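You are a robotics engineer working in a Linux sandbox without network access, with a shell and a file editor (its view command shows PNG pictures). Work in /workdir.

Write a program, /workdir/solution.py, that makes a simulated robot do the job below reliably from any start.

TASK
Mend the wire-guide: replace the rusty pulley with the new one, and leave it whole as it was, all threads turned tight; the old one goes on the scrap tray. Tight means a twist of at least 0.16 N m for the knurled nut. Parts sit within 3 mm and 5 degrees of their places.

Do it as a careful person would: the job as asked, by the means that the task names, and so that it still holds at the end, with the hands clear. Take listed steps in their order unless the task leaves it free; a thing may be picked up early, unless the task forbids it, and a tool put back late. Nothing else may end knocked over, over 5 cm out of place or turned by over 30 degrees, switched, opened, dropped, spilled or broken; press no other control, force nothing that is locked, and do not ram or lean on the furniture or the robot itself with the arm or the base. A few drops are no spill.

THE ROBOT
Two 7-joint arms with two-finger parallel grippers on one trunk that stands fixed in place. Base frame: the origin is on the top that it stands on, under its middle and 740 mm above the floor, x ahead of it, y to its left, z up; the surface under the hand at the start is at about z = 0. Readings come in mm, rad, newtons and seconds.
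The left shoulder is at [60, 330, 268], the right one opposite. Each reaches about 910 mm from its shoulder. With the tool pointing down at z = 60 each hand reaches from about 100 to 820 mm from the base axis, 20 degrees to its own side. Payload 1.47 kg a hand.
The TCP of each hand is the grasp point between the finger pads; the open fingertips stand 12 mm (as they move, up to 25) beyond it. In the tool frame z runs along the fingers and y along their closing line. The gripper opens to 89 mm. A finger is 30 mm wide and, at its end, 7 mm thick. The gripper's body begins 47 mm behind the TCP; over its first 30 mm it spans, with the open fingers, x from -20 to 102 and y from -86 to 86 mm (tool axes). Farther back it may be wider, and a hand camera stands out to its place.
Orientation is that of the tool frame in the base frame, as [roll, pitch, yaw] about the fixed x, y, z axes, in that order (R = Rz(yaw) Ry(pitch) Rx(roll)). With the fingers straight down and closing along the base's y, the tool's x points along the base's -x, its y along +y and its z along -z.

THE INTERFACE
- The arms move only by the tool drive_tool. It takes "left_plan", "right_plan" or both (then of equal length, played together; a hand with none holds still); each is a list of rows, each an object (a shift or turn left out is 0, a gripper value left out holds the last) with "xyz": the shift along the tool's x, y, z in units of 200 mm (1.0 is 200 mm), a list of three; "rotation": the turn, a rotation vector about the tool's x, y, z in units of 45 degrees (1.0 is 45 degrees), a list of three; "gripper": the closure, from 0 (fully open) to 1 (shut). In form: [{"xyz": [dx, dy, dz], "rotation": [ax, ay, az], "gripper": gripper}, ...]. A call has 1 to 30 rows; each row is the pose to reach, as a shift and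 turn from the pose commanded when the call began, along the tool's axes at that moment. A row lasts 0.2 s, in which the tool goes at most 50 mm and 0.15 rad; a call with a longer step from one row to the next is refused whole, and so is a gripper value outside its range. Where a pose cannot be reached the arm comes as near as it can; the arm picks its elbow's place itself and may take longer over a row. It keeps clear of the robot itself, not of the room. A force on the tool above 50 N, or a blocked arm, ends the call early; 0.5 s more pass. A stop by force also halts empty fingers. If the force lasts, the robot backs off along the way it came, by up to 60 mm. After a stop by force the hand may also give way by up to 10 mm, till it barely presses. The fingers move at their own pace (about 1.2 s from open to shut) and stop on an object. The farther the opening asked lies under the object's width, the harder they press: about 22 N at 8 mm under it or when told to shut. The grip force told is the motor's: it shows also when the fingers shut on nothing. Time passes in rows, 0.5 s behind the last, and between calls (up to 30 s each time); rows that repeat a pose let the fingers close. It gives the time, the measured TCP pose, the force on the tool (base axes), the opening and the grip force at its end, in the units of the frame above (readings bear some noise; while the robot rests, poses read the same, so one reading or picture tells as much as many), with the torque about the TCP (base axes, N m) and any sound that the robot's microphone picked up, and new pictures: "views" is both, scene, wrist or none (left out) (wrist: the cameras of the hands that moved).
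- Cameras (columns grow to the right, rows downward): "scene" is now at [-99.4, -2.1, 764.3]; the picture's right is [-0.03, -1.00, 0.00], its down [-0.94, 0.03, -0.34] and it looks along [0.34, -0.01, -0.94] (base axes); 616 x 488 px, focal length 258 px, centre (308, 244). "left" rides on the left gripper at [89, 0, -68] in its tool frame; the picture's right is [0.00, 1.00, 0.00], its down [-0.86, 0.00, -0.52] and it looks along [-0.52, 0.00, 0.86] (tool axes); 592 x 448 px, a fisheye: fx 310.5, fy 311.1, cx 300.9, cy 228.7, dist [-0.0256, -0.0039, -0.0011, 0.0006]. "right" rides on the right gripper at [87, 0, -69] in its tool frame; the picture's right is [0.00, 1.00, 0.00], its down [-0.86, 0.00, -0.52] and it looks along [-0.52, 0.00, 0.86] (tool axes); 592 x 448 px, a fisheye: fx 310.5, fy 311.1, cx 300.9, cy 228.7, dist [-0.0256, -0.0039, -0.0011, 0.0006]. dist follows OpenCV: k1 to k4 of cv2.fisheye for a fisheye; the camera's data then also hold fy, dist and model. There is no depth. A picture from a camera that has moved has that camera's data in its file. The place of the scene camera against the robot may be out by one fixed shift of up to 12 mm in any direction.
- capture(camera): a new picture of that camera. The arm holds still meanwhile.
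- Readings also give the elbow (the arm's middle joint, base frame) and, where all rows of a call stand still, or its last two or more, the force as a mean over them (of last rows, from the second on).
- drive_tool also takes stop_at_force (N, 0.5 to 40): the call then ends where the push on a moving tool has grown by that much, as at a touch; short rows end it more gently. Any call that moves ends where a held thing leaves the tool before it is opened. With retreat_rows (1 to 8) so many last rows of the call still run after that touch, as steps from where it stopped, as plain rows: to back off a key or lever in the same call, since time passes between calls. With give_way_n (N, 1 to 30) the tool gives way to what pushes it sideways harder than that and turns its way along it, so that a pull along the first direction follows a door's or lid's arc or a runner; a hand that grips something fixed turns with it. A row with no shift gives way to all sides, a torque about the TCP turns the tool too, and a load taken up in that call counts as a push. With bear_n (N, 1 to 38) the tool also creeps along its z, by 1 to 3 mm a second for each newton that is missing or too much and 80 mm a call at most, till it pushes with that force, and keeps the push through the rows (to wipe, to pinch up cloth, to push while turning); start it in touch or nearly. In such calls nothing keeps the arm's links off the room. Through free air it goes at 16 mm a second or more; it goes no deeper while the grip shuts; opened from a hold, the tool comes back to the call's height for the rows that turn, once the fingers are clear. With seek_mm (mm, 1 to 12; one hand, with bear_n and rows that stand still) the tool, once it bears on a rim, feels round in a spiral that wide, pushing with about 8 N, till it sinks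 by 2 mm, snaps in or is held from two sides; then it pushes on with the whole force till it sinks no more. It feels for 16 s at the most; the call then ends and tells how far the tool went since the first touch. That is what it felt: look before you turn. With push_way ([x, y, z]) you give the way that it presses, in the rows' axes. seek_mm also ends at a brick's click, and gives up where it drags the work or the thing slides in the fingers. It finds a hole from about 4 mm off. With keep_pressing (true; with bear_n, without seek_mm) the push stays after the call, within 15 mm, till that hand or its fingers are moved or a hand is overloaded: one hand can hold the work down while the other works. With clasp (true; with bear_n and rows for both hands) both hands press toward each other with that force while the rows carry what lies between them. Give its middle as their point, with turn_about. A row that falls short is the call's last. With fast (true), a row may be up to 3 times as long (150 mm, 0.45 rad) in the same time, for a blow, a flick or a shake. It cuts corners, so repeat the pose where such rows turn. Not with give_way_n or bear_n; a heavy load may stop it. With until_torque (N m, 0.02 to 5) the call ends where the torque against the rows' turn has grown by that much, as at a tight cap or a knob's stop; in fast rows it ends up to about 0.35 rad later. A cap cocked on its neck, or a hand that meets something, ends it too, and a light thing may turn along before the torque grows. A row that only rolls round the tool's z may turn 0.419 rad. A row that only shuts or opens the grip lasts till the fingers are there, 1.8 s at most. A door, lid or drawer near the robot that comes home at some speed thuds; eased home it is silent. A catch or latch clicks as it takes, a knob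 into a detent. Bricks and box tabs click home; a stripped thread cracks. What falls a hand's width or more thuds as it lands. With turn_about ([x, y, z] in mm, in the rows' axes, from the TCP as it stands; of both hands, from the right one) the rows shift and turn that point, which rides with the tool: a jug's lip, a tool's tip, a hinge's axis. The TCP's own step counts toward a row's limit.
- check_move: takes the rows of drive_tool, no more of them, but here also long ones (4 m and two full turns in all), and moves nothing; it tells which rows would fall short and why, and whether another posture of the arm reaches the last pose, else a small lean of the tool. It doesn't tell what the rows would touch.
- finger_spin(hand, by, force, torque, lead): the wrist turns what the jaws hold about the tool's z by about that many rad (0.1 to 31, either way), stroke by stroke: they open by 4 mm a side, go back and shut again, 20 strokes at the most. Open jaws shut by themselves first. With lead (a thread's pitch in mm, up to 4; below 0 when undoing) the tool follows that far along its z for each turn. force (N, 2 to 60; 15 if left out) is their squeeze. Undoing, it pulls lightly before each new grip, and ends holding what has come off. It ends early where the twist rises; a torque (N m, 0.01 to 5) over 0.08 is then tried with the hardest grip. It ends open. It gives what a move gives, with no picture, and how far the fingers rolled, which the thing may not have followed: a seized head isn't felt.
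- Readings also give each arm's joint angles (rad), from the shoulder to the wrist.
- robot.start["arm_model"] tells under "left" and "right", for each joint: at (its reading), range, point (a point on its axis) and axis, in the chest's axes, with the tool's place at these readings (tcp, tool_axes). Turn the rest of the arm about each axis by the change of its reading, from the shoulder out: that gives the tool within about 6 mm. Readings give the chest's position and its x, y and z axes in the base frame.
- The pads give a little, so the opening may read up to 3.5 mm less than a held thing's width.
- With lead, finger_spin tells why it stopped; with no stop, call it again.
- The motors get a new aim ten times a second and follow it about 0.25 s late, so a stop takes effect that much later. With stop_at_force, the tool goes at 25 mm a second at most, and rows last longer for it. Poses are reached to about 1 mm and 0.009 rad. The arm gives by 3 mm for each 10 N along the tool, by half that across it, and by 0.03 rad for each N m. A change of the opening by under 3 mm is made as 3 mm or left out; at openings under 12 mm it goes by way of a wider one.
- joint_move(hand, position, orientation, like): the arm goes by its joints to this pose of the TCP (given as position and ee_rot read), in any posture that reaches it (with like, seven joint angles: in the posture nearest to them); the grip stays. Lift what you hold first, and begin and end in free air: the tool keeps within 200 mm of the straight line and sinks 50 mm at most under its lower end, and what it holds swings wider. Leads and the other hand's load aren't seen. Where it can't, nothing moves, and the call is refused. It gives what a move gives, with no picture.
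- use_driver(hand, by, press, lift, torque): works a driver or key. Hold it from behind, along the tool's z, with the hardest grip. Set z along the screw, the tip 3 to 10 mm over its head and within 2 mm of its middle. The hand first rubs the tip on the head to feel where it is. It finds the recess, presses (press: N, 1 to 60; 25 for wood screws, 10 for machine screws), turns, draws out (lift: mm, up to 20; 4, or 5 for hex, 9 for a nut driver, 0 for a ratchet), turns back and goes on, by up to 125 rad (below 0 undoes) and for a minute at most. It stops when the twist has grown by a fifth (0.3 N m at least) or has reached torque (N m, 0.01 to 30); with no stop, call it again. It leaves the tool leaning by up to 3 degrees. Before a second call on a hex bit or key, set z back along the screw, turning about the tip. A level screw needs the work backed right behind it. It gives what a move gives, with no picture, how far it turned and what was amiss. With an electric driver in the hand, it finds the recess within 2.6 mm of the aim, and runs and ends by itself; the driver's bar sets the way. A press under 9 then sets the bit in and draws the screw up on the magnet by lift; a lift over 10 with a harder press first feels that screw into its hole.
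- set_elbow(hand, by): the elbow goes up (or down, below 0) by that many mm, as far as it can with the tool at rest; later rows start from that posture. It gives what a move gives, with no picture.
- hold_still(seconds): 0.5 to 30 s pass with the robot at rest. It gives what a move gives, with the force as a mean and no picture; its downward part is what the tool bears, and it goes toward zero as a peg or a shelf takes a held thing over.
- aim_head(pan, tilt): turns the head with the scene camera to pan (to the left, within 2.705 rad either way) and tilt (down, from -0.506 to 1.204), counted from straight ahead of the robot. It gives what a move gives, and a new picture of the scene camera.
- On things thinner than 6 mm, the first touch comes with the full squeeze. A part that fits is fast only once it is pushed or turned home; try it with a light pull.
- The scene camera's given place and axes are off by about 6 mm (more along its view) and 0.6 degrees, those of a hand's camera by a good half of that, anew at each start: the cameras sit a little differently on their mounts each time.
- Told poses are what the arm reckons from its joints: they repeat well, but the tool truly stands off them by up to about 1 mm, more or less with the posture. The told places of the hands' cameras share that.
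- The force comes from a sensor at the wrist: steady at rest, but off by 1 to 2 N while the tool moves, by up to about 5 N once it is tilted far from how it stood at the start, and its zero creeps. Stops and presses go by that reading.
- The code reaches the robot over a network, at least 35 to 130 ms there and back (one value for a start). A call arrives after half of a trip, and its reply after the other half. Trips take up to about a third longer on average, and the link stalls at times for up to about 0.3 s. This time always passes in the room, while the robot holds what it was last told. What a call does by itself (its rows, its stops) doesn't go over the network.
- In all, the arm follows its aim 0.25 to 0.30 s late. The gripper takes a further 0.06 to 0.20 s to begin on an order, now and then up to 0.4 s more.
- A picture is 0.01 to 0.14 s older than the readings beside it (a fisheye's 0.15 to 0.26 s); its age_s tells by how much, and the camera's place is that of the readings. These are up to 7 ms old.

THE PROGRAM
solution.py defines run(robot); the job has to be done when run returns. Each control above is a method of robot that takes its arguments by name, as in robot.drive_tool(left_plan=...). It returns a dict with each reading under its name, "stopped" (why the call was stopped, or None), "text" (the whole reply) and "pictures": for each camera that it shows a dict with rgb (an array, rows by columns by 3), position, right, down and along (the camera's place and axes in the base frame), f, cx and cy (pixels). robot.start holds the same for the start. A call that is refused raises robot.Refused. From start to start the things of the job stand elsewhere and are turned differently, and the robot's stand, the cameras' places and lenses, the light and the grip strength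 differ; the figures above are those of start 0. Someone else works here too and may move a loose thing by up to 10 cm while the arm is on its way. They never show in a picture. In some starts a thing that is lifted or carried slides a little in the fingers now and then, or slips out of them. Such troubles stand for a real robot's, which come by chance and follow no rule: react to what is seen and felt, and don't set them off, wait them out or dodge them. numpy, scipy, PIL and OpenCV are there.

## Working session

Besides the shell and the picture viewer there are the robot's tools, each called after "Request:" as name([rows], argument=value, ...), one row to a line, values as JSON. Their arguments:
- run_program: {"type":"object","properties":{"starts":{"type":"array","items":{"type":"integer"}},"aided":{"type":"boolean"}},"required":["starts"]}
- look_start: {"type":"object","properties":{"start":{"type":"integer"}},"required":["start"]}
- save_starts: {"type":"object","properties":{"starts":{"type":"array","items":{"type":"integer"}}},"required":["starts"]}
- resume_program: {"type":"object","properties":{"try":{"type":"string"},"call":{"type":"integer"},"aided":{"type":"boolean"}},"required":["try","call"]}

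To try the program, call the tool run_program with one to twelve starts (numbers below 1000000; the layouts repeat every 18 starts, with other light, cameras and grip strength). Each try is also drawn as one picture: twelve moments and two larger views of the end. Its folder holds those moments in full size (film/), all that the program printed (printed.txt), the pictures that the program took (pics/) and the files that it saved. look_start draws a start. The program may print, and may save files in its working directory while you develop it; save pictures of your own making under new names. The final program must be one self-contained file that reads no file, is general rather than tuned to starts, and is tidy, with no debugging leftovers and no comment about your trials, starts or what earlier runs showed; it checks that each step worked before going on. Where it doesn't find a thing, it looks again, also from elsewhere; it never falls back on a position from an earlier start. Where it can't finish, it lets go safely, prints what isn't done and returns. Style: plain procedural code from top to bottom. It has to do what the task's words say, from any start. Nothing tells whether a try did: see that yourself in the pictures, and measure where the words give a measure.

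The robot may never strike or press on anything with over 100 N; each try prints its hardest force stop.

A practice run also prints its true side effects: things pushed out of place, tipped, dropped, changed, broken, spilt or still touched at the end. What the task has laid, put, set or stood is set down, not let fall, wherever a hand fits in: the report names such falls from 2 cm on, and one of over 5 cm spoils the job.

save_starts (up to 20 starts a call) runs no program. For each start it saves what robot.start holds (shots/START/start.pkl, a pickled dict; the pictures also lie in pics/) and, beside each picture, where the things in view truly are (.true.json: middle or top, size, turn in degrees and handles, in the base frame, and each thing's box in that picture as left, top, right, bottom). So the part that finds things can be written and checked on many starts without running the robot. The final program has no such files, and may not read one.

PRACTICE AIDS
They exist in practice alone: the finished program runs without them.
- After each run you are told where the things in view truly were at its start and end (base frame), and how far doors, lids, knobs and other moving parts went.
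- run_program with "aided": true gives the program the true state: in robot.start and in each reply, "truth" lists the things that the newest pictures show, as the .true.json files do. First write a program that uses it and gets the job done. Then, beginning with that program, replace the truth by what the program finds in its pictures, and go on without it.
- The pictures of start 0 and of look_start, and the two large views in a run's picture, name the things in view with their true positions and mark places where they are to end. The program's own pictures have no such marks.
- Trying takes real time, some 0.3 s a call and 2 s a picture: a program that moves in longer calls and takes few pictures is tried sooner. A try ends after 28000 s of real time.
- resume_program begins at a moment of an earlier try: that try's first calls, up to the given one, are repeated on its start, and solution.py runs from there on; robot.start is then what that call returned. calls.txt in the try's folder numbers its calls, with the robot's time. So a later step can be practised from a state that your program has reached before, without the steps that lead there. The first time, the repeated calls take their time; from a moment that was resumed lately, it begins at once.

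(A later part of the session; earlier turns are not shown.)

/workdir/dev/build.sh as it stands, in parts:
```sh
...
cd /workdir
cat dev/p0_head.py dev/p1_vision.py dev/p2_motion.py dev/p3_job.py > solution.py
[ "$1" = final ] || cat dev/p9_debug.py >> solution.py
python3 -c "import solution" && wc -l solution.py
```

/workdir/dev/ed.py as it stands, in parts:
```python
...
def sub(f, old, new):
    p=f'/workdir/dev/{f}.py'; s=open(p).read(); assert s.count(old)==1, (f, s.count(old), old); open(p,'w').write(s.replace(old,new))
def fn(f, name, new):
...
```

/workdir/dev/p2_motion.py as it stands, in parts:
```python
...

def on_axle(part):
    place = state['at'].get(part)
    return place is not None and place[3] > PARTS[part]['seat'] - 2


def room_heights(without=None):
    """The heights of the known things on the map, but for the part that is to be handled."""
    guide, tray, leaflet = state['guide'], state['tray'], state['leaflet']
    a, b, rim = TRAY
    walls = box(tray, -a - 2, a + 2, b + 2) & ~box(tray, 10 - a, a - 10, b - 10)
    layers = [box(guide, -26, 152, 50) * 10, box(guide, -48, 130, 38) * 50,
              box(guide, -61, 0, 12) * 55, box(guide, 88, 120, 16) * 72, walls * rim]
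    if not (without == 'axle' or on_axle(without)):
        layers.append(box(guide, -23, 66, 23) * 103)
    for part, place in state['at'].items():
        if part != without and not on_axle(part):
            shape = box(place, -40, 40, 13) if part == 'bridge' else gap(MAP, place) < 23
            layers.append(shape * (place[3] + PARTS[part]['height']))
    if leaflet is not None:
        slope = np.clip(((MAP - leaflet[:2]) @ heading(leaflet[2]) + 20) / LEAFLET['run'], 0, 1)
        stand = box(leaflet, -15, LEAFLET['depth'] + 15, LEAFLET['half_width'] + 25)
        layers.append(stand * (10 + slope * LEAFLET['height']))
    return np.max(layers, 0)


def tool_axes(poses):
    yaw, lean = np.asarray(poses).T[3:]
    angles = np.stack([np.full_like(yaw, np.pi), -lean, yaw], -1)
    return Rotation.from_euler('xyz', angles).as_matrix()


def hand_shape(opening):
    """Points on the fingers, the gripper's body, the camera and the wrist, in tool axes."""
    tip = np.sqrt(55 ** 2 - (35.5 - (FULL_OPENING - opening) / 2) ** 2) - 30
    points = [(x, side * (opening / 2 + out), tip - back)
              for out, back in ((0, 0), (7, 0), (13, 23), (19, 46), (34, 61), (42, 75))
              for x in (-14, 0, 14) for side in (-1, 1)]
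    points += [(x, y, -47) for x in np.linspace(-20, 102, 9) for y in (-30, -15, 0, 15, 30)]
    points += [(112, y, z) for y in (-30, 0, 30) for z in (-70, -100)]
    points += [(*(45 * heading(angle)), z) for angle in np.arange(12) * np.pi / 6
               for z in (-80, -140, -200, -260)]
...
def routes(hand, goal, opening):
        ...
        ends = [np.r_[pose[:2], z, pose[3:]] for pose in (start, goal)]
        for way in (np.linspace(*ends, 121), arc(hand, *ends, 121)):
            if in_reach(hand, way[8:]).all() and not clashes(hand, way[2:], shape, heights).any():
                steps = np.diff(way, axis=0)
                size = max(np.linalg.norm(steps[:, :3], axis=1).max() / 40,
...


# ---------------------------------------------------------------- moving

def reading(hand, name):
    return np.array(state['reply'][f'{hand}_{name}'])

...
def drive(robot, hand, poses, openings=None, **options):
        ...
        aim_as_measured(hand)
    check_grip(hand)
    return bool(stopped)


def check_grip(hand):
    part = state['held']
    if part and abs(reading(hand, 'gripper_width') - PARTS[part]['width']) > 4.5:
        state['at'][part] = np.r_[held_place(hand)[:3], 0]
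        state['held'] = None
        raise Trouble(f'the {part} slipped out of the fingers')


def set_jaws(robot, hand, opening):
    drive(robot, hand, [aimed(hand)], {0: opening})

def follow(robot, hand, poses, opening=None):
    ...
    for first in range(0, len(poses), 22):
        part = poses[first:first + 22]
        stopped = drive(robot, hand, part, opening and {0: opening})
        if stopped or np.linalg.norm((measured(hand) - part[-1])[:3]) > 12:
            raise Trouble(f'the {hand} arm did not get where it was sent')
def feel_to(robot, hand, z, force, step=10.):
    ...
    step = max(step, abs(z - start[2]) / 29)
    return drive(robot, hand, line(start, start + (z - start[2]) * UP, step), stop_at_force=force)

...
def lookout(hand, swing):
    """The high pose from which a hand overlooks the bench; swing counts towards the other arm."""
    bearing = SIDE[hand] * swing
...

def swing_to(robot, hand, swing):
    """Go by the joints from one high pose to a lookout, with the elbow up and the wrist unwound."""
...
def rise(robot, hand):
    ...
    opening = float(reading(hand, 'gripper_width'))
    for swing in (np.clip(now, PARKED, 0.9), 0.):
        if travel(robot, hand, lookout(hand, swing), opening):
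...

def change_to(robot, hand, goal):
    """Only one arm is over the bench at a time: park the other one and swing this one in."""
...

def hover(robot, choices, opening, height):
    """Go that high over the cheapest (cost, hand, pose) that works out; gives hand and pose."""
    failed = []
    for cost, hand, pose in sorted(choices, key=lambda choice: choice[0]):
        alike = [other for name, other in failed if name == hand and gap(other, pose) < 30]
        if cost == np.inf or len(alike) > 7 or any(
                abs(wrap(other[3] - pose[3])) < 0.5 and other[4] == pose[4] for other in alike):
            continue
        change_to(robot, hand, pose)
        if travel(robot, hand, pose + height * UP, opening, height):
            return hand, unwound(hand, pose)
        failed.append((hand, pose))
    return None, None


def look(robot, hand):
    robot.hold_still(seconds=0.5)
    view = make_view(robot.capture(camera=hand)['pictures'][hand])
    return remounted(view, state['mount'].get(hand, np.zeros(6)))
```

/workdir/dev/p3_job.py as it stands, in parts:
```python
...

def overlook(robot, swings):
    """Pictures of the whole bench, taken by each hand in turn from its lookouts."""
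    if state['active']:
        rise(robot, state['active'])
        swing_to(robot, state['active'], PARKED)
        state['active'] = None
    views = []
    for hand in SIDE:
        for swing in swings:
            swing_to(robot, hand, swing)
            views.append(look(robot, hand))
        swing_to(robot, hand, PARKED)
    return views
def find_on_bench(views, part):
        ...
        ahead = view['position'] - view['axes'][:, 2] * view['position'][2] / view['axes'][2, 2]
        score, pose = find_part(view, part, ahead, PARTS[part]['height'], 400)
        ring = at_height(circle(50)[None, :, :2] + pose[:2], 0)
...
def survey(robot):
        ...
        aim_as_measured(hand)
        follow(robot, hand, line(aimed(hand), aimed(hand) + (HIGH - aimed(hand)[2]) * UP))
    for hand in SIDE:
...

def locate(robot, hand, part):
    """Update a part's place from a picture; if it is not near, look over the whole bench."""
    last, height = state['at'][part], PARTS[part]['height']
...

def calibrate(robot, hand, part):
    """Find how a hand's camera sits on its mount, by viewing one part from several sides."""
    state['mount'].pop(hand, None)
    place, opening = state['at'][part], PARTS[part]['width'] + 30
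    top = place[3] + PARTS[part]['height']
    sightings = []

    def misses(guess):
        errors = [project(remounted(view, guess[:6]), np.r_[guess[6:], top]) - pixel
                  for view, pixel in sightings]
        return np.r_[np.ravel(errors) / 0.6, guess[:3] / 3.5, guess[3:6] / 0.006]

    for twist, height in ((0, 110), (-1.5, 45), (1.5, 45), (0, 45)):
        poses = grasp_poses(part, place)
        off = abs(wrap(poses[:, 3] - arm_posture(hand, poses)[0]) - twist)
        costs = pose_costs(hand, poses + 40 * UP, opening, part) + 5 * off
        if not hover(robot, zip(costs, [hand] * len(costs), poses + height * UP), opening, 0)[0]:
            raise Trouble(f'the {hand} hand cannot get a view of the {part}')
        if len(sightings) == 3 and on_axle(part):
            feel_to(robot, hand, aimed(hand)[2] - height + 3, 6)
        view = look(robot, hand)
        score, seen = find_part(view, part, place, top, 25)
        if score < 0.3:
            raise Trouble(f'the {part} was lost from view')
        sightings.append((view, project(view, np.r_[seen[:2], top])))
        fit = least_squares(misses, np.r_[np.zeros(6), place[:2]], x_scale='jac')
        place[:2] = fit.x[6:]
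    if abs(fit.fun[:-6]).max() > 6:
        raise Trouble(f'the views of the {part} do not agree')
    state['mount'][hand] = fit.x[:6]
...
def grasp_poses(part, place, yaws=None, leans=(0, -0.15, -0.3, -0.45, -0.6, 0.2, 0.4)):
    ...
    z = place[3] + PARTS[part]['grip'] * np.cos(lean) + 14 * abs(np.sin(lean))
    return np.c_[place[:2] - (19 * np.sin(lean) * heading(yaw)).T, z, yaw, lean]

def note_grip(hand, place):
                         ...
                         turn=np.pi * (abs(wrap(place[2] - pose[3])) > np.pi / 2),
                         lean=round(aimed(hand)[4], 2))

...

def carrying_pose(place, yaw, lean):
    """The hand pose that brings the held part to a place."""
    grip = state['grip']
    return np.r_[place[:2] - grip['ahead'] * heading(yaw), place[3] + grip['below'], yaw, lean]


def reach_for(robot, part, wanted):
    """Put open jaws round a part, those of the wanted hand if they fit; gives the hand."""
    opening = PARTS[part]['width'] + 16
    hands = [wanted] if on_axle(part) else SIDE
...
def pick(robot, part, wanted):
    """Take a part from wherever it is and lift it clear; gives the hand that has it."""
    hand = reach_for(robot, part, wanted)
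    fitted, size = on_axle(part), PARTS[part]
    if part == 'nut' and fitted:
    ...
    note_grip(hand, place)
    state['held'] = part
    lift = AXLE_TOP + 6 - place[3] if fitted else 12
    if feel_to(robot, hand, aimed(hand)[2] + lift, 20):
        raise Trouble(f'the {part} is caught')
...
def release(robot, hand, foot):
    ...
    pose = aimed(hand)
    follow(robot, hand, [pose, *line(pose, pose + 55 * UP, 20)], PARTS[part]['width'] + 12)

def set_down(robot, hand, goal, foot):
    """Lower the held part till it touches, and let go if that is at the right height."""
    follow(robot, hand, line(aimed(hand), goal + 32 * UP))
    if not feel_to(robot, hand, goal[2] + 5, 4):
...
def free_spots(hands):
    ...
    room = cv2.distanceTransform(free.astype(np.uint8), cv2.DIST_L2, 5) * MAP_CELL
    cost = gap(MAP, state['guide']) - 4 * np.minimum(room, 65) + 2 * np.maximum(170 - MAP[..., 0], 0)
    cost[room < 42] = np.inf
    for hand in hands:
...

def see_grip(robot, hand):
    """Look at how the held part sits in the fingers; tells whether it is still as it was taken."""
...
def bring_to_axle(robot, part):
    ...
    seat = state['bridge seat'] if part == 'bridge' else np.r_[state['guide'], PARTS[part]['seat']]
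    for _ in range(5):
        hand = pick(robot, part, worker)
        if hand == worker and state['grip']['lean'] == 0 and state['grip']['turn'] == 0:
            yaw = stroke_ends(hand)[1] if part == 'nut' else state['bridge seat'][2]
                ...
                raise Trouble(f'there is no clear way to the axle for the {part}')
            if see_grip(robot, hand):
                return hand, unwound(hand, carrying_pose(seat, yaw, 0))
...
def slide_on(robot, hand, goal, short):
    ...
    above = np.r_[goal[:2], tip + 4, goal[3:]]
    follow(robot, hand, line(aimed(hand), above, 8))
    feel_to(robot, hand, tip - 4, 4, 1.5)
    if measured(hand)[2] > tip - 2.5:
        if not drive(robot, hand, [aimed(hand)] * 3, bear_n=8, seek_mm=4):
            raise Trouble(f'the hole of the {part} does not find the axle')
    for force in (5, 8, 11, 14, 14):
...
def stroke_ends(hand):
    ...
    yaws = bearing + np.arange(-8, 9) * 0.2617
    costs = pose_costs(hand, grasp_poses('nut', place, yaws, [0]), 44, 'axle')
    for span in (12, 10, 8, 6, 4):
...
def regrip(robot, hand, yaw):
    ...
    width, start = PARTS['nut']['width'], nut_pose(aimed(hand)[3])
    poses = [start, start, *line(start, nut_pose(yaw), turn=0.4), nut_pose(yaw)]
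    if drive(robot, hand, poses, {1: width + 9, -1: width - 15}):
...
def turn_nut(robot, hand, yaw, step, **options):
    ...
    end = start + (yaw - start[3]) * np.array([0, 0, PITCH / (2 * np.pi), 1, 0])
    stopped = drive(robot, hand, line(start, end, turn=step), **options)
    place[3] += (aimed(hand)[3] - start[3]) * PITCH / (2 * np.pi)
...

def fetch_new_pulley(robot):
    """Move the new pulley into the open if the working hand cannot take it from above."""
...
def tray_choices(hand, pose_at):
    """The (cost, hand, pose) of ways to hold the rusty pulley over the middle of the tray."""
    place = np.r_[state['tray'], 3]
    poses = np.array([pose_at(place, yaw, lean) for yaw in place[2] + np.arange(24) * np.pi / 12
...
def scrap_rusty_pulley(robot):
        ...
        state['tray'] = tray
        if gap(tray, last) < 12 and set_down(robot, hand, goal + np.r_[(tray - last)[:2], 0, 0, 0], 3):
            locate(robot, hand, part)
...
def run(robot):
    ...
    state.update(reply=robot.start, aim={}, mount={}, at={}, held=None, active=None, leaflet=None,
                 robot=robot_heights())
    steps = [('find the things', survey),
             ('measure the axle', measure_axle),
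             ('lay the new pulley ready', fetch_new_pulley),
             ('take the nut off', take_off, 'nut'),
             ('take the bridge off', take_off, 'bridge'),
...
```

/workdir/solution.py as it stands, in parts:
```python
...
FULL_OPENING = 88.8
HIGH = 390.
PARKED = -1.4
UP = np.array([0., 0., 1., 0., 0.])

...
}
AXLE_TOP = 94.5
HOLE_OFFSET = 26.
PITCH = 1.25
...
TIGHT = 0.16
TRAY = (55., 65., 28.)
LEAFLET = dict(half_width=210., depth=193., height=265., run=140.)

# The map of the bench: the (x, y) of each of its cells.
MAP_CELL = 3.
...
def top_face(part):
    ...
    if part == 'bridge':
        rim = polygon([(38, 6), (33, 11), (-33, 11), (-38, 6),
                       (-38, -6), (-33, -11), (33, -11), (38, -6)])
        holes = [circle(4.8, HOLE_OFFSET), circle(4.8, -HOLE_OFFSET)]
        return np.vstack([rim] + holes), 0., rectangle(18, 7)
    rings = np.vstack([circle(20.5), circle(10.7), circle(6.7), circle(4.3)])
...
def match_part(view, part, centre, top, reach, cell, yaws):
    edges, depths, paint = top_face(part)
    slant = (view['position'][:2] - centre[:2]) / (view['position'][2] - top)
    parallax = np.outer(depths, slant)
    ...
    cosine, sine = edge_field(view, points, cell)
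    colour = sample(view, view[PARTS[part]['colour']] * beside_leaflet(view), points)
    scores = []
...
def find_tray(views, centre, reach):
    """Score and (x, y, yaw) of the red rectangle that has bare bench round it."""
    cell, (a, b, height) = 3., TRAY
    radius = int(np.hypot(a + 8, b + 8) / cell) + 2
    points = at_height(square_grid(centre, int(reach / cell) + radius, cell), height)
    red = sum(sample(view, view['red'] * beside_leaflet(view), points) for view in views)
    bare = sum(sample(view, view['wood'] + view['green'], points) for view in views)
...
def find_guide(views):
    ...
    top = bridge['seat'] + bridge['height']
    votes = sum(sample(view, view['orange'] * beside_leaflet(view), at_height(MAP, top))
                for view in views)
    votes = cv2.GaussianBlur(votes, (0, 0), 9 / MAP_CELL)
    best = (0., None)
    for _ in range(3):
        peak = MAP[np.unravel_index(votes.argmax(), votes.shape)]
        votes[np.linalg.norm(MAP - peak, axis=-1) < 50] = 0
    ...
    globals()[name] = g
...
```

View /workdir/pics/a.png

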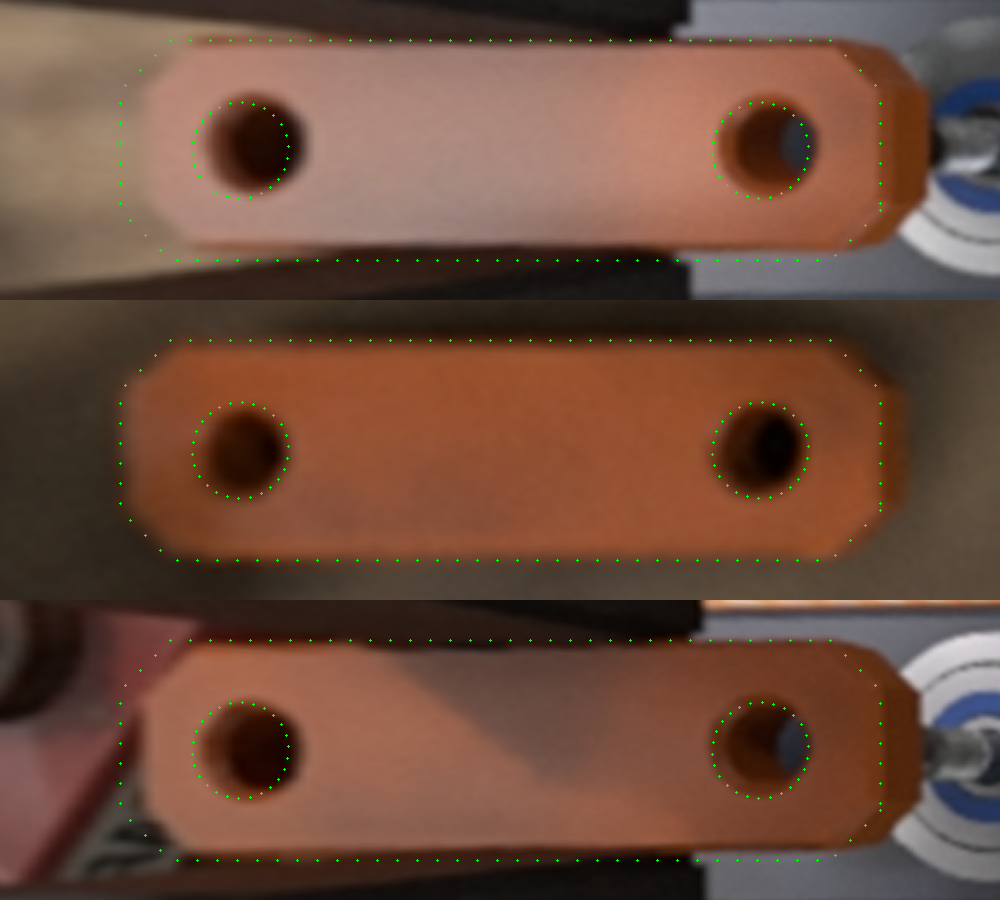

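```bash
cd /workdir && python3 - <<'EOF'
import sys; sys.path.insert(0,'/workdir/dev')
from ed import *
# ---- head / vision
sub('p0_head',"PARKED = -1.4\n","")
sub('p0_head',"AXLE_TOP = 94.5\n","GUIDE_TOP = 46.\nAXLE_TOP = 94.5\n")
sub('p0_head',"TRAY = (55., 65., 28.)\n","TRAY = dict(half_width=55., half_length=65., rim=28., floor=4.)\n")
sub('p1_vision',"cell, (a, b, height) = 3., TRAY","cell, a, b = 3., TRAY['half_width'], TRAY['half_length']")
sub('p1_vision',"+ radius, cell), height)","+ radius, cell), TRAY['rim'])")
sub('p1_vision','''        rim = polygon([(38, 6), (33, 11), (-33, 11), (-38, 6),
                       (-38, -6), (-33, -11), (33, -11), (38, -6)])
        holes = [circle(4.8, HOLE_OFFSET), circle(4.8, -HOLE_OFFSET)]
''','''        rim = polygon([(37.5, 6), (33, 10.5), (-33, 10.5), (-37.5, 6),
                       (-37.5, -6), (-33, -10.5), (33, -10.5), (37.5, -6)])
        holes = [circle(4.6, HOLE_OFFSET), circle(4.6, -HOLE_OFFSET)]
''')
sub('p1_vision',"rectangle(18, 7)","rectangle(32, 8)")
fn('p1_vision','beside_leaflet','''
def colour_at(view, colour, points):
    """Whether points show a colour, leaving out the leaflet, whose drawings look like the parts."""
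    values = sample(view, view[colour], points)
    if state['leaflet'] is None:
        return values
    foot, corner, top = sheet_points(state['leaflet'], [0, 1, 0], [0, 0, 1])
    to_sheet = np.linalg.inv([corner - foot, top - foot, np.cross(corner - foot, top - foot)])
    eye, spots = (view['position'] - foot) @ to_sheet, (points - foot) @ to_sheet
    crossing = eye + (spots - eye) * abs(eye[2]) / (abs(eye[2]) + abs(spots[..., 2:]))
    return values * ((eye[2] * spots[..., 2] > 0) | (abs(crossing[..., :2]).max(-1) > 1))
''')
sub('p1_vision',"sample(view, view[PARTS[part]['colour']] * beside_leaflet(view), points)","colour_at(view, PARTS[part]['colour'], points)")
sub('p1_vision',"sample(view, view['red'] * beside_leaflet(view), points)","colour_at(view, 'red', points)")
sub('p1_vision',"sum(sample(view, view['orange'] * beside_leaflet(view), at_height(MAP, top))\n                for view in views)","sum(colour_at(view, 'orange', at_height(MAP, top)) for view in views)")
sub('p1_vision',"    for _ in range(3):\n        peak","    for _ in range(5):\n        peak")
fn('p1_vision','find_part','''
def find_part(view, part, centre, top, reach):
    """Score (0 to 1) and (x, y, yaw) of the best match of a part whose top is at that height."""
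    rough, fine = [0.], np.zeros(1)
    if part == 'bridge':
        rough, fine = np.arange(0, np.pi, 0.05), np.arange(-6, 7) * 0.007
    _, pose = match_part(view, part, centre, top, reach, 1., rough)
    return match_part(view, part, pose, top, 2., 0.2, pose[2] + fine)
''')
sub('p1_vision',"(view['position'][:2] - centre[:2])","(view['position'] - at_height(centre[:2], 0))[:2]") if False else None
# ---- motion
fn('p2_motion','on_axle','''
def floor_heights():
    """The heights of the level surfaces on which a part can lie."""
    guide, half = state['guide'], TRAY['half_width']
    return np.max([box(guide, -26, 152, 50) * 8, box(guide, -48, 130, 37) * GUIDE_TOP,
                   box(state['tray'], -half, half, TRAY['half_length']) * TRAY['floor']], 0)
''')
fn('p2_motion','room_heights','''
def room_heights(without=None):
    """The heights of the known things on the map, but for the part that is to be handled."""
    guide, tray, leaflet = state['guide'], state['tray'], state['leaflet']
    a, b = TRAY['half_width'], TRAY['half_length']
    walls = box(tray, -a - 2, a + 2, b + 2) & ~box(tray, 8 - a, a - 8, b - 8)
    knob, axle, pin, clamp = (box(guide, -61, -40, 12), box(guide, -10, 10, 10),
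                              box(guide, 43, 61, 9), box(guide, 88, 120, 16))
    layers = [floor_heights(), walls * TRAY['rim'], knob * 55, axle * 97, pin * 86, clamp * 72]
    for part, place in state['at'].items():
        if part != without:
            half = PARTS[part]['width'] / 2 + 2
            shape = box(place, -40, 40, half) if part == 'bridge' else gap(MAP, place) < half
            layers.append(shape * (place[3] + PARTS[part]['height']))
    if leaflet is not None:
        slope = np.clip(((MAP - leaflet[:2]) @ heading(leaflet[2]) + 20) / LEAFLET['run'], 0, 1)
        stand = box(leaflet, -15, LEAFLET['depth'] + 15, LEAFLET['half_width'] + 25)
        layers.append(stand * (10 + slope * LEAFLET['height']))
    return np.max(layers, 0)
''')
fn('p2_motion','line','''
def spaced(way, step=40., turn=0.13):
    """Poses along a way, from after its start to its end, at most a step and a turn apart."""
    changes = np.diff(way, axis=0)
    rows = np.r_[0, np.cumsum(np.maximum(np.linalg.norm(changes[:, :3], axis=1) / step,
                                         np.linalg.norm(changes[:, 3:], axis=1) / turn) + 1e-9)]
    marks = np.linspace(0, rows[-1], int(rows[-1]) + 2)[1:]
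    return np.transpose([np.interp(marks, rows, column) for column in np.transpose(way)])
''')
fn('p2_motion','arc','''
def arc(hand, start, end, power):
    """A way round the arm's foot; the higher the power, the longer it keeps near the foot."""
    offsets = np.array([start[:2], end[:2]]) - FOOT[hand]
    radii = np.linalg.norm(offsets, axis=1)
    if radii[0] > radii[1]:
        return arc(hand, end, start, power)[::-1]
    outward = np.linspace(0, 1, 121) ** power
    bearings = np.linspace(*np.arctan2(offsets[:, 1], offsets[:, 0]), 121)
    way = np.linspace(start, end, 121)
    way[:, :2] = FOOT[hand] + (np.interp(outward, (0, 1), radii) * heading(bearings)).T
    way[:, 4] = np.interp(outward, (0, 1), (start[4], end[4]))
    return way
''')
sub('p2_motion','''        for way in (np.linspace(*ends, 121), arc(hand, *ends, 121)):
''','''        for way in (np.linspace(*ends, 121), arc(hand, *ends, 1), arc(hand, *ends, 5)):
''')
p='/workdir/dev/p2_motion.py'; s=open(p).read()
a=s.index("                steps = np.diff(way, axis=0)"); b=s.index("\n\n\n# ---------------------------------------------------------------- moving")
s=s[:a]+"                yield np.vstack([spaced([start, ends[0]]), spaced(way), spaced([ends[1], goal])])"+s[b:]
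s=s.replace("line(start, start + (z - start[2]) * UP, step), stop_at_force=force)","spaced([start, start + (z - start[2]) * UP], step),\n                 stop_at_force=force)")
open(p,'w').write(s)
fn('p2_motion','swing_to','''
def move_by_joints(robot, hand, pose, joints):
    state['reply'] = robot.joint_move(hand=hand, position=pose[:3].tolist(),
                                      orientation=[np.pi, -pose[4], pose[3]], like=joints)
    aim_as_measured(hand)


def swing_to(robot, hand, swing):
    """Go from one high pose to a lookout, with the elbow up and the wrist unwound."""
    now = SIDE[hand] * arm_posture(hand, measured(hand))[0]
    for angle in np.linspace(now, swing, int(abs(swing - now) / 1.45) + 2)[1:]:
        move_by_joints(robot, hand, lookout(hand, angle), [angle, -0.6, 0., 2.19, 0., 1.29, 0.])


def park(robot, hand):
    """Turn a raised arm outwards with its upper arm upright, which leaves the other most room."""
    swing_to(robot, hand, -1.4)
    bearing = SIDE[hand] * -1.9
    move_by_joints(robot, hand, np.r_[FOOT[hand] + 370 * heading(bearing), 400, bearing, -0.45],
                   [-1.9, 0.07, 0., 1.44, 0., 2.08, 0.])
''')
sub('p2_motion',"np.clip(now, PARKED, 0.9), 0.","np.clip(now, -1.4, 0.9), 0.")
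fn('p2_motion','change_to','''
def withdraw(robot):
    """Park the arm that is over the bench; only one is there at a time."""
    if state['active']:
        rise(robot, state['active'])
        park(robot, state['active'])
        state['active'] = None
''')
fn('p2_motion','hover','''
def hover(robot, choices, opening, height):
    """Go that high over the cheapest (cost, hand, pose) that works out; gives hand and pose."""
    failed = {hand: [] for hand in SIDE}
    for cost, hand, pose in sorted(choices, key=lambda choice: choice[0]):
        if cost == np.inf or len(failed[hand]) > 11 or any(
                abs(wrap(other[3] - pose[3])) < 0.4 and other[4] == pose[4]
                for other in failed[hand]):
            continue
        if state['active'] != hand:
            withdraw(robot)
            state['active'] = hand
            swing_to(robot, hand, np.clip(SIDE[hand] * arm_posture(hand, pose)[0], -1.4, 0.9))
        if travel(robot, hand, pose + height * UP, opening, height):
            return hand, unwound(hand, pose)
        failed[hand].append(pose)
    return None, None
''')
sub('p2_motion',"""        part = poses[first:first + 22]
        stopped = drive(robot, hand, part, opening and {0: opening})
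        if stopped or np.linalg.norm((measured(hand) - part[-1])[:3]) > 12:""","""        leg = poses[first:first + 22]
        stopped = drive(robot, hand, leg, opening and {0: opening})
        if stopped or np.linalg.norm((measured(hand) - leg[-1])[:3]) > 12:""")
fn('p2_motion','check_grip','''
def check_grip(hand):
    part = state['held']
    if part and abs(reading(hand, 'gripper_width') - PARTS[part]['width']) > 4.5:
        on_the_axle = PARTS[part]['seat'] + THREAD_LENGTH * (part == 'nut')
        state['at'][part] = np.r_[held_place(hand)[:3], on_the_axle]
        state['held'] = None
        state['lost'].add(part)
        raise Trouble(f'the {part} slipped out of the fingers')
''')
# ---- job
p='/workdir/dev/p3_job.py'; s=open(p).read()
import re
s=s.replace("line(aimed(hand), aimed(hand) + (HIGH - aimed(hand)[2]) * UP)","spaced([aimed(hand), aimed(hand) + (HIGH - aimed(hand)[2]) * UP])")
s=s.replace("line(pose, pose + 55 * UP, 20)","spaced([pose, pose + 55 * UP], 20)").replace("line(aimed(hand), goal + 32 * UP)","spaced([aimed(hand), goal + 32 * UP])")
s=s.replace("line(aimed(hand), above, 8)","spaced([aimed(hand), above], 8)").replace("line(start, nut_pose(yaw), turn=0.4)","spaced([start, nut_pose(yaw)], turn=0.4)").replace("line(start, end, turn=step)","spaced([start, end], turn=step)")
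s=s.replace("44, 'axle')","44, 'nut')")
open(p,'w').write(s)
fn('p3_job','overlook','''
def overlook(robot, swings):
    """Pictures of the whole bench, taken by each hand in turn from its lookouts."""
    withdraw(robot)
    views = []
    for hand in SIDE:
        for swing in swings:
            swing_to(robot, hand, swing)
            views.append(look(robot, hand))
        park(robot, hand)
    return views
''')
sub('p3_job','''    for hand in SIDE:
        swing_to(robot, hand, PARKED)
    views = []
    for swings in ((PARKED, -0.1, 0.95), (-0.75, 0.45), (-0.4, 0.7)):''','''    for hand in SIDE:
        swing_to(robot, hand, -1.4)
    views = []
    for swings in ((-1.4, -0.1, 0.95), (-0.75, 0.45), (-0.4, 0.7)):''')
fn('p3_job','locate','''
def on_axle(part):
    place = state['at'][part]
    return (place[3] >= PARTS[part]['seat']
            and gap(place, state['guide']) < 15 + HOLE_OFFSET * (part == 'bridge'))


def sight(view, part, reach):
    """Score and place of the best match near a part's last place, on whatever it can lie on."""
    last, size, floors = state['at'][part], PARTS[part], floor_heights()
    best = (0., last)
    for foot in dict.fromkeys((last[3], 0., GUIDE_TOP, size['seat'])):
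        score, pose = find_part(view, part, last, foot + size['height'], reach)
        floor = float(map_values(floors, pose))
        if foot == last[3] and part not in state['lost'] and score > SEEN and gap(pose, last) < 3:
            return score, np.r_[pose, foot]
        if 0 < abs(floor - foot) < 10:
            foot = floor
            score, pose = find_part(view, part, pose, foot + size['height'], 10)
        on_stack = foot >= size['seat'] and gap(pose, state['guide']) < 50
        if score > best[0] and (foot == floor or on_stack):
            best = (score, np.r_[pose, foot])
    return best


def note_sighting(part, score, place, needed):
    """Take a match as the part's place if it is good enough; tells whether it was."""
    if score > needed:
        last = state['at'][part]
        place[2] = last[2] + wrap(2 * (place[2] - last[2])) / 2
        state['at'][part] = place
        state['lost'].discard(part)
    else:
        state['lost'].add(part)
    return score > needed


def locate(robot, hand, part):
    """Update a part's place from where the hand is; tells whether the part was seen."""
    view = look(robot, hand)
    return (note_sighting(part, *sight(view, part, 20), SEEN)
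            or note_sighting(part, *sight(view, part, 130), SEEN))


def view_over(robot, hands, place, twist, height):
    """A picture from that high over a place, the hand turned about so far from its arm's line."""
    poses = grasp_poses('nut', place) + height * UP
    choices = []
    for hand in hands:
        off = abs(wrap(poses[:, 3] - arm_posture(hand, poses)[0]) - twist)
        costs = pose_costs(hand, poses, 60, None) + 5 * off + 8 * (hand != state['active'])
        choices += zip(costs, [hand] * len(poses), poses)
    hand, _ = hover(robot, choices, 60, 0)
    return hand and look(robot, hand)


def search(robot, part):
    """Find a part that has gone from its place: from above that, then over the whole bench."""
    last = np.r_[state['at'][part][:3], 0]
    for twist in (0, -1.8, 1.8):
        view = view_over(robot, SIDE, last, twist, 170)
        if view and note_sighting(part, *sight(view, part, 200), SEEN):
            return
    if not note_sighting(part, *find_on_bench(overlook(robot, (-1.2, -0.1, 0.95)), part), SEEN):
        raise Trouble(f'the {part} is not to be seen')
''')
sub('p0_head',"# The map of the bench:","# The least score of a match that counts as a sighting.\nSEEN = 0.4\n\n# The map of the bench:")
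p='/workdir/dev/p3_job.py'; s=open(p).read().replace("), SEEN)","))").replace("score, place, needed)","score, place)").replace("score > needed","score > SEEN"); open(p,'w').write(s)
fn('p3_job','calibrate','''
def calibrate(robot, hand, part):
    """Find how a hand's camera sits on its mount, by viewing one part from several sides."""
    state['mount'].pop(hand, None)
    place = state['at'][part]
    top = place[3] + PARTS[part]['height']
    sightings, mount = [], np.zeros(6)

    def misses(guess):
        errors = [project(remounted(view, guess[:6]), np.r_[guess[6:], top]) - pixel
                  for view, pixel in sightings]
        return np.r_[np.ravel(errors) / 0.6, guess[:3] / 3.5, guess[3:6] / 0.006]

    for twist, height in ((0, 110), (-1.5, 50), (1.5, 50), (0, 50)):
        view = view_over(robot, [hand], place, twist, height)
        if not view:
            continue
        if len(sightings) == 3 and on_axle(part):
            feel_to(robot, hand, aimed(hand)[2] - 40, 6)
            view = look(robot, hand)
        score, seen = find_part(remounted(view, mount), part, place, top, 20)
        if score > 0.3:
            sightings.append((view, project(remounted(view, mount), np.r_[seen[:2], top])))
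            fit = least_squares(misses, np.r_[mount, place[:2]], x_scale='jac')
            mount, place[:2] = fit.x[:6], fit.x[6:]
    if len(sightings) < 3 or abs(fit.fun[:-6]).max() > 6:
        raise Trouble(f'the {hand} camera did not get views of the {part} that agree')
    state['mount'][hand] = mount
''')
sub('p3_job',"place[:2] - (19 * np.sin(lean) * heading(yaw)).T","place[:2] - (8 * np.sin(lean) * heading(yaw)).T")
fn('p3_job','reach_for','''
def grasp_choices(part, hands, wanted):
    """The (cost, hand, pose) of ways to take a part; shallow and reversed grips cost extra."""
    place = state['at'][part]
    poses = grasp_poses(part, place)
    reversal = 5 * (part == 'bridge' and 'bridge seat' in state) * (poses[:, 3] != place[2])
    choices = []
    for hand in hands:
        for shallow in (0, 6):
            costs = pose_costs(hand, poses + shallow * UP, PARTS[part]['width'] + SLACK, part)
            costs += 5 * (hand != wanted) + reversal + shallow
            choices += zip(costs, [hand] * len(poses), poses + shallow * UP)
    return choices


def reach_for(robot, part, wanted):
    """Put open jaws round a part, those of the wanted hand if they fit; gives the hand."""
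    hands = SIDE
    for _ in range(7):
        if part in state['lost']:
            search(robot, part)
        last = state['at'][part].copy()
        choices = grasp_choices(part, [wanted] if on_axle(part) else hands, wanted)
        hand, pose = hover(robot, choices, PARTS[part]['width'] + SLACK, 60)
        if not hand:
            state['lost'].add(part)
            raise Trouble(f'no hand can get at the {part}')
        seen = locate(robot, hand, part)
        change = (state['at'][part] - last) * [1, 1, part == 'bridge', 1]
        hands = [hand] if seen and np.linalg.norm(change) < 20 else SIDE
        if hands == [hand] and hand not in state['mount']:
            calibrate(robot, hand, part)
        elif seen and np.linalg.norm(change) < 4 and abs(change[2]) < 0.15:
            goal = pose + [change[0], change[1], change[3], change[2], 0]
            follow(robot, hand, spaced([aimed(hand), goal + (PARTS[part]['height'] + 8) * UP]))
            if feel_to(robot, hand, goal[2], 6) and measured(hand)[2] > goal[2] + 4:
                raise Trouble(f'something is in the way of the fingers at the {part}')
            return hand
    raise Trouble(f'the {part} is not seen in one place twice')
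''')
sub('p0_head',"HIGH = 390.\n","SLACK = 12.\nHIGH = 390.\n")
sub('p3_job','''    hand = reach_for(robot, part, wanted)
''','''    if state['held'] == part:
        return state['active']
    hand = reach_for(robot, part, wanted)
''')
sub('p3_job','''    state['held'] = part
    lift =''','''    state['held'] = part
    state['grip']['seen'] = seen_in_hand(robot, hand)
    lift =''')
fn('p3_job','see_grip','''
def sits_well(robot, hand):
    """Allow for a small slide of the held part; tells whether it is still about as it was taken."""
    grip = state['grip']
    slide = seen_in_hand(robot, hand) - grip['seen']
    if 0.6 < abs(slide) < 3:
        grip['ahead'] += slide
        grip['seen'] += slide
    return not abs(slide) >= 3
''')
sub('p3_job','''def carrying_pose(''','''def seen_in_hand(robot, hand):
    """How far towards the camera's side of the TCP the held part shows."""
    part, place = state['held'], held_place(hand)
    _, seen = find_part(look(robot, hand), part, place, place[3] + PARTS[part]['height'], 14)
    return (seen[:2] - measured(hand)[:2]) @ heading(measured(hand)[3])


def carrying_pose(''')
sub('p3_job',"    return not abs(slide) >= 3","    return abs(slide) < 3")
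sub('p3_job',"if see_grip(robot, hand):","if sits_well(robot, hand):")
sub('p3_job',"        if hand == worker and state['grip']['lean'] == 0 and state['grip']['turn'] == 0:","        grip = state['grip']\n        square = abs(grip['lean']) < 0.05 and grip['turn'] == 0\n        if hand == worker and square and grip['below'] < PARTS[part]['grip'] + 4:")
sub('p3_job',"lean=round(aimed(hand)[4], 2))","lean=round(aimed(hand)[4] / 0.05) * 0.05)")
sub('p3_job',"abs(grip['lean']) < 0.05 and","grip['lean'] == 0 and")
p='/workdir/dev/p3_job.py'; s=open(p).read().replace("['width'] + 12","['width'] + SLACK").replace("['width'] + 16","['width'] + SLACK"); open(p,'w').write(s)
sub('p3_job','''    feel_to(robot, hand, tip - 4, 4, 1.5)
    if measured(hand)[2] > tip - 2.5:
        if not drive(robot, hand, [aimed(hand)] * 3, bear_n=8, seek_mm=4):
            raise''','''    if feel_to(robot, hand, tip - 5, 4, 1.5) and measured(hand)[2] > tip - 2.5:
        drive(robot, hand, [aimed(hand)] * 3, bear_n=8, seek_mm=4)
        if measured(hand)[2] > tip - 2.5:
            raise''')
sub('p3_job',"    cost = gap(MAP, state['guide']) - 4 * np.minimum(room, 65) + 2 * np.maximum(170 - MAP[..., 0], 0)\n",
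"""    cost = gap(MAP, state['guide']) - 4 * np.minimum(room, 65) - 2 * np.minimum(MAP[..., 0], 170)
    if 'new pulley' in state['at'] and not on_axle('new pulley'):
        cost -= 2 * np.minimum(gap(MAP, state['at']['new pulley']), 140)
""")
fn('p3_job','fetch_new_pulley','')
sub('p3_job',"             ('lay the new pulley ready', fetch_new_pulley),\n","")
sub('p3_job',"np.r_[state['tray'], 3]","np.r_[state['tray'], TRAY['floor']]")
sub('p3_job',"0, 0, 0], 3):","0, 0, 0], TRAY['floor']):")
sub('p3_job',"            locate(robot, hand, part)\n            if gap(state['at'][part], tray) < 40:","            if locate(robot, hand, part) and gap(state['at'][part], tray) < 40:")
sub('p3_job',"    locate(robot, hand, part)\n    if not on_axle(part) or gap(state['at'][part], seat) > 2:","    if not (locate(robot, hand, part) and on_axle(part) and gap(state['at'][part], seat) < 2):")
sub('p3_job',"                 robot=robot_heights())","                 lost=set(), robot=robot_heights())")
sub('p9_debug',"measure_axle fetch_new_pulley ","measure_axle search ")
sub('p9_debug',"'find_part find_tray find_leaflet find_guide see_grip tighten'","'sight seen_in_hand find_on_bench find_tray find_leaflet find_guide tighten'")
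sub('p9_debug',"_run = run\n","""_fp = find_part
def find_part(view, part, centre, top, reach):
    import sys
    r = _fp(view, part, centre, top, reach)
    if sys._getframe(1).f_code.co_name in ('calibrate', 'seen_in_hand', 'sight'): _w('      fp', part, '%.1f' % top, reach, '%.2f' % r[0], r[1])
    return r
_run = run
""")
EOF
dev/build.sh; grep -n "line(\|PARKED\|beside_leaflet" solution.py; cat > /tmp/t.py <<'EOF'
import sys,pickle,time; sys.path[:0]=['dev']
exec(''.join(open(f'dev/{n}.py').read() for n in ('p0_head','p1_vision','p2_motion','p3_job')))
from vis import truth, load, glob
np.set_printoptions(precision=2,suppress=True,linewidth=200)
for s in [1,2,3,4,6,9,12,13,14,15,16,17]:
    state.update(pickle.load(open(f'runs/013_start{s}/state.pkl','rb'))); T=truth(s)
    V=[make_view(load(f)) for f in sorted(glob.glob(f'runs/013_start{s}/pics/*.png'))[3:9]]
    sg,g=find_guide(V); st,t=find_tray(V,(250,0),650); sp,p=find_on_bench(V,'new pulley')
    o=f"{s} g {sg:.2f}/{gap(g,T['knurled nut']['centre']):.0f} t {st:.2f}/{gap(t,T['scrap tray']['centre']):.0f} p {sp:.2f}/{gap(p,T['new pulley']['centre']):.0f}"
    state['guide']=np.r_[T['knurled nut']['centre'][:2],np.radians(T['knurled nut']['yaw'])]
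    state['at']={'new pulley':np.r_[T['new pulley']['centre'][:2],0,0]}
    ch=sorted([c for c in grasp_choices('new pulley',SIDE,state['worker']) if c[0]<1e9],key=lambda c:c[0])
    print(o,len(ch),[(round(c[0],1),c[1][0],*c[2][2:].round(2).tolist()) for c in ch[:3]])
EOF
python3 /tmp/t.py | sed 's/np.float64//g'
```

```text
1259 solution.py
1 g 0.58/2 t 0.70/6 p 0.73/8 465 [((0.0), 'l', 26.0, 5.5, 0.0), ((0.0), 'l', 26.0, 5.24, 0.0), ((0.0), 'l', 26.0, 5.76, 0.0)]
2 g 0.47/2 t 0.76/3 p 0.61/7 202 [((8.5), 'r', 26.0, 1.31, 0.0), ((8.5), 'r', 26.0, 1.57, 0.0), ((8.5), 'r', 26.0, 1.05, 0.0)]
3 g 0.49/5 t 0.82/3 p 0.70/7 85 [((6.7), 'r', 27.8, 2.09, -0.15), ((6.7), 'r', 27.8, 1.05, -0.15), ((6.8), 'r', 27.8, 0.79, -0.15)]
4 g 0.50/7 t 0.66/3 p 0.62/9 107 [((14.0), 'l', 29.36, 4.97, -0.6), ((14.1), 'l', 29.36, 4.71, -0.6), ((14.1), 'l', 29.36, 5.24, -0.6)]
6 g 0.50/1 t 0.81/2 p 0.72/2 93 [((1.6), 'r', 26.0, 0.52, 0.0), ((1.8), 'r', 26.0, 0.79, 0.0), ((5.4), 'r', 27.8, 0.52, -0.15)]
9 g 0.47/5 t 0.75/4 p 0.68/4 38 [((3.1), 'r', 26.0, 3.14, 0.0), ((7.1), 'r', 32.0, 3.14, 0.0), ((8.1), 'r', 27.8, 2.62, -0.15)]
12 g 0.51/8 t 0.68/4 p 0.64/8 42 [((14.7), 'l', 29.36, 0.26, -0.6), ((14.8), 'l', 29.36, 0.52, -0.6), ((14.8), 'l', 29.36, 0.0, -0.6)]
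13 g 0.48/4 t 0.70/5 p 0.69/5 82 [((13.4), 'l', 29.5, 0.26, -0.45), ((13.4), 'l', 29.5, 0.52, -0.45), ((13.5), 'l', 29.5, 0.0, -0.45)]
14 g 0.42/4 t 0.65/4 p 0.65/8 132 [((4.1), 'l', 26.0, 0.0, 0.0), ((4.6), 'l', 26.0, 4.71, 0.0), ((4.6), 'l', 26.0, 0.52, 0.0)]
15 g 0.47/3 t 0.78/1 p 0.74/0 9 [((9.6), 'r', 28.26, 2.62, 0.2), ((11.1), 'r', 29.4, 2.62, 0.4), ((14.0), 'r', 33.8, 0.79, -0.15)]
16 g 0.48/2 t 0.72/0 p 0.62/5 125 [((13.9), 'l', 29.36, 4.19, -0.6), ((14.0), 'l', 29.36, 3.93, -0.6), ((14.2), 'l', 29.5, 4.19, -0.45)]
17 g 0.51/5 t 0.62/10 p 0.61/3 103 [((14.0), 'l', 29.36, 4.97, -0.6), ((14.1), 'l', 29.36, 4.71, -0.6), ((14.1), 'l', 29.36, 5.24, -0.6)]
```

```bash
cd /workdir
grep -c '^def ' solution.py; grep '^def ' solution.py | sed 's/(.*//' | sort | uniq -d
```

```text
106
def find_part
def run
```

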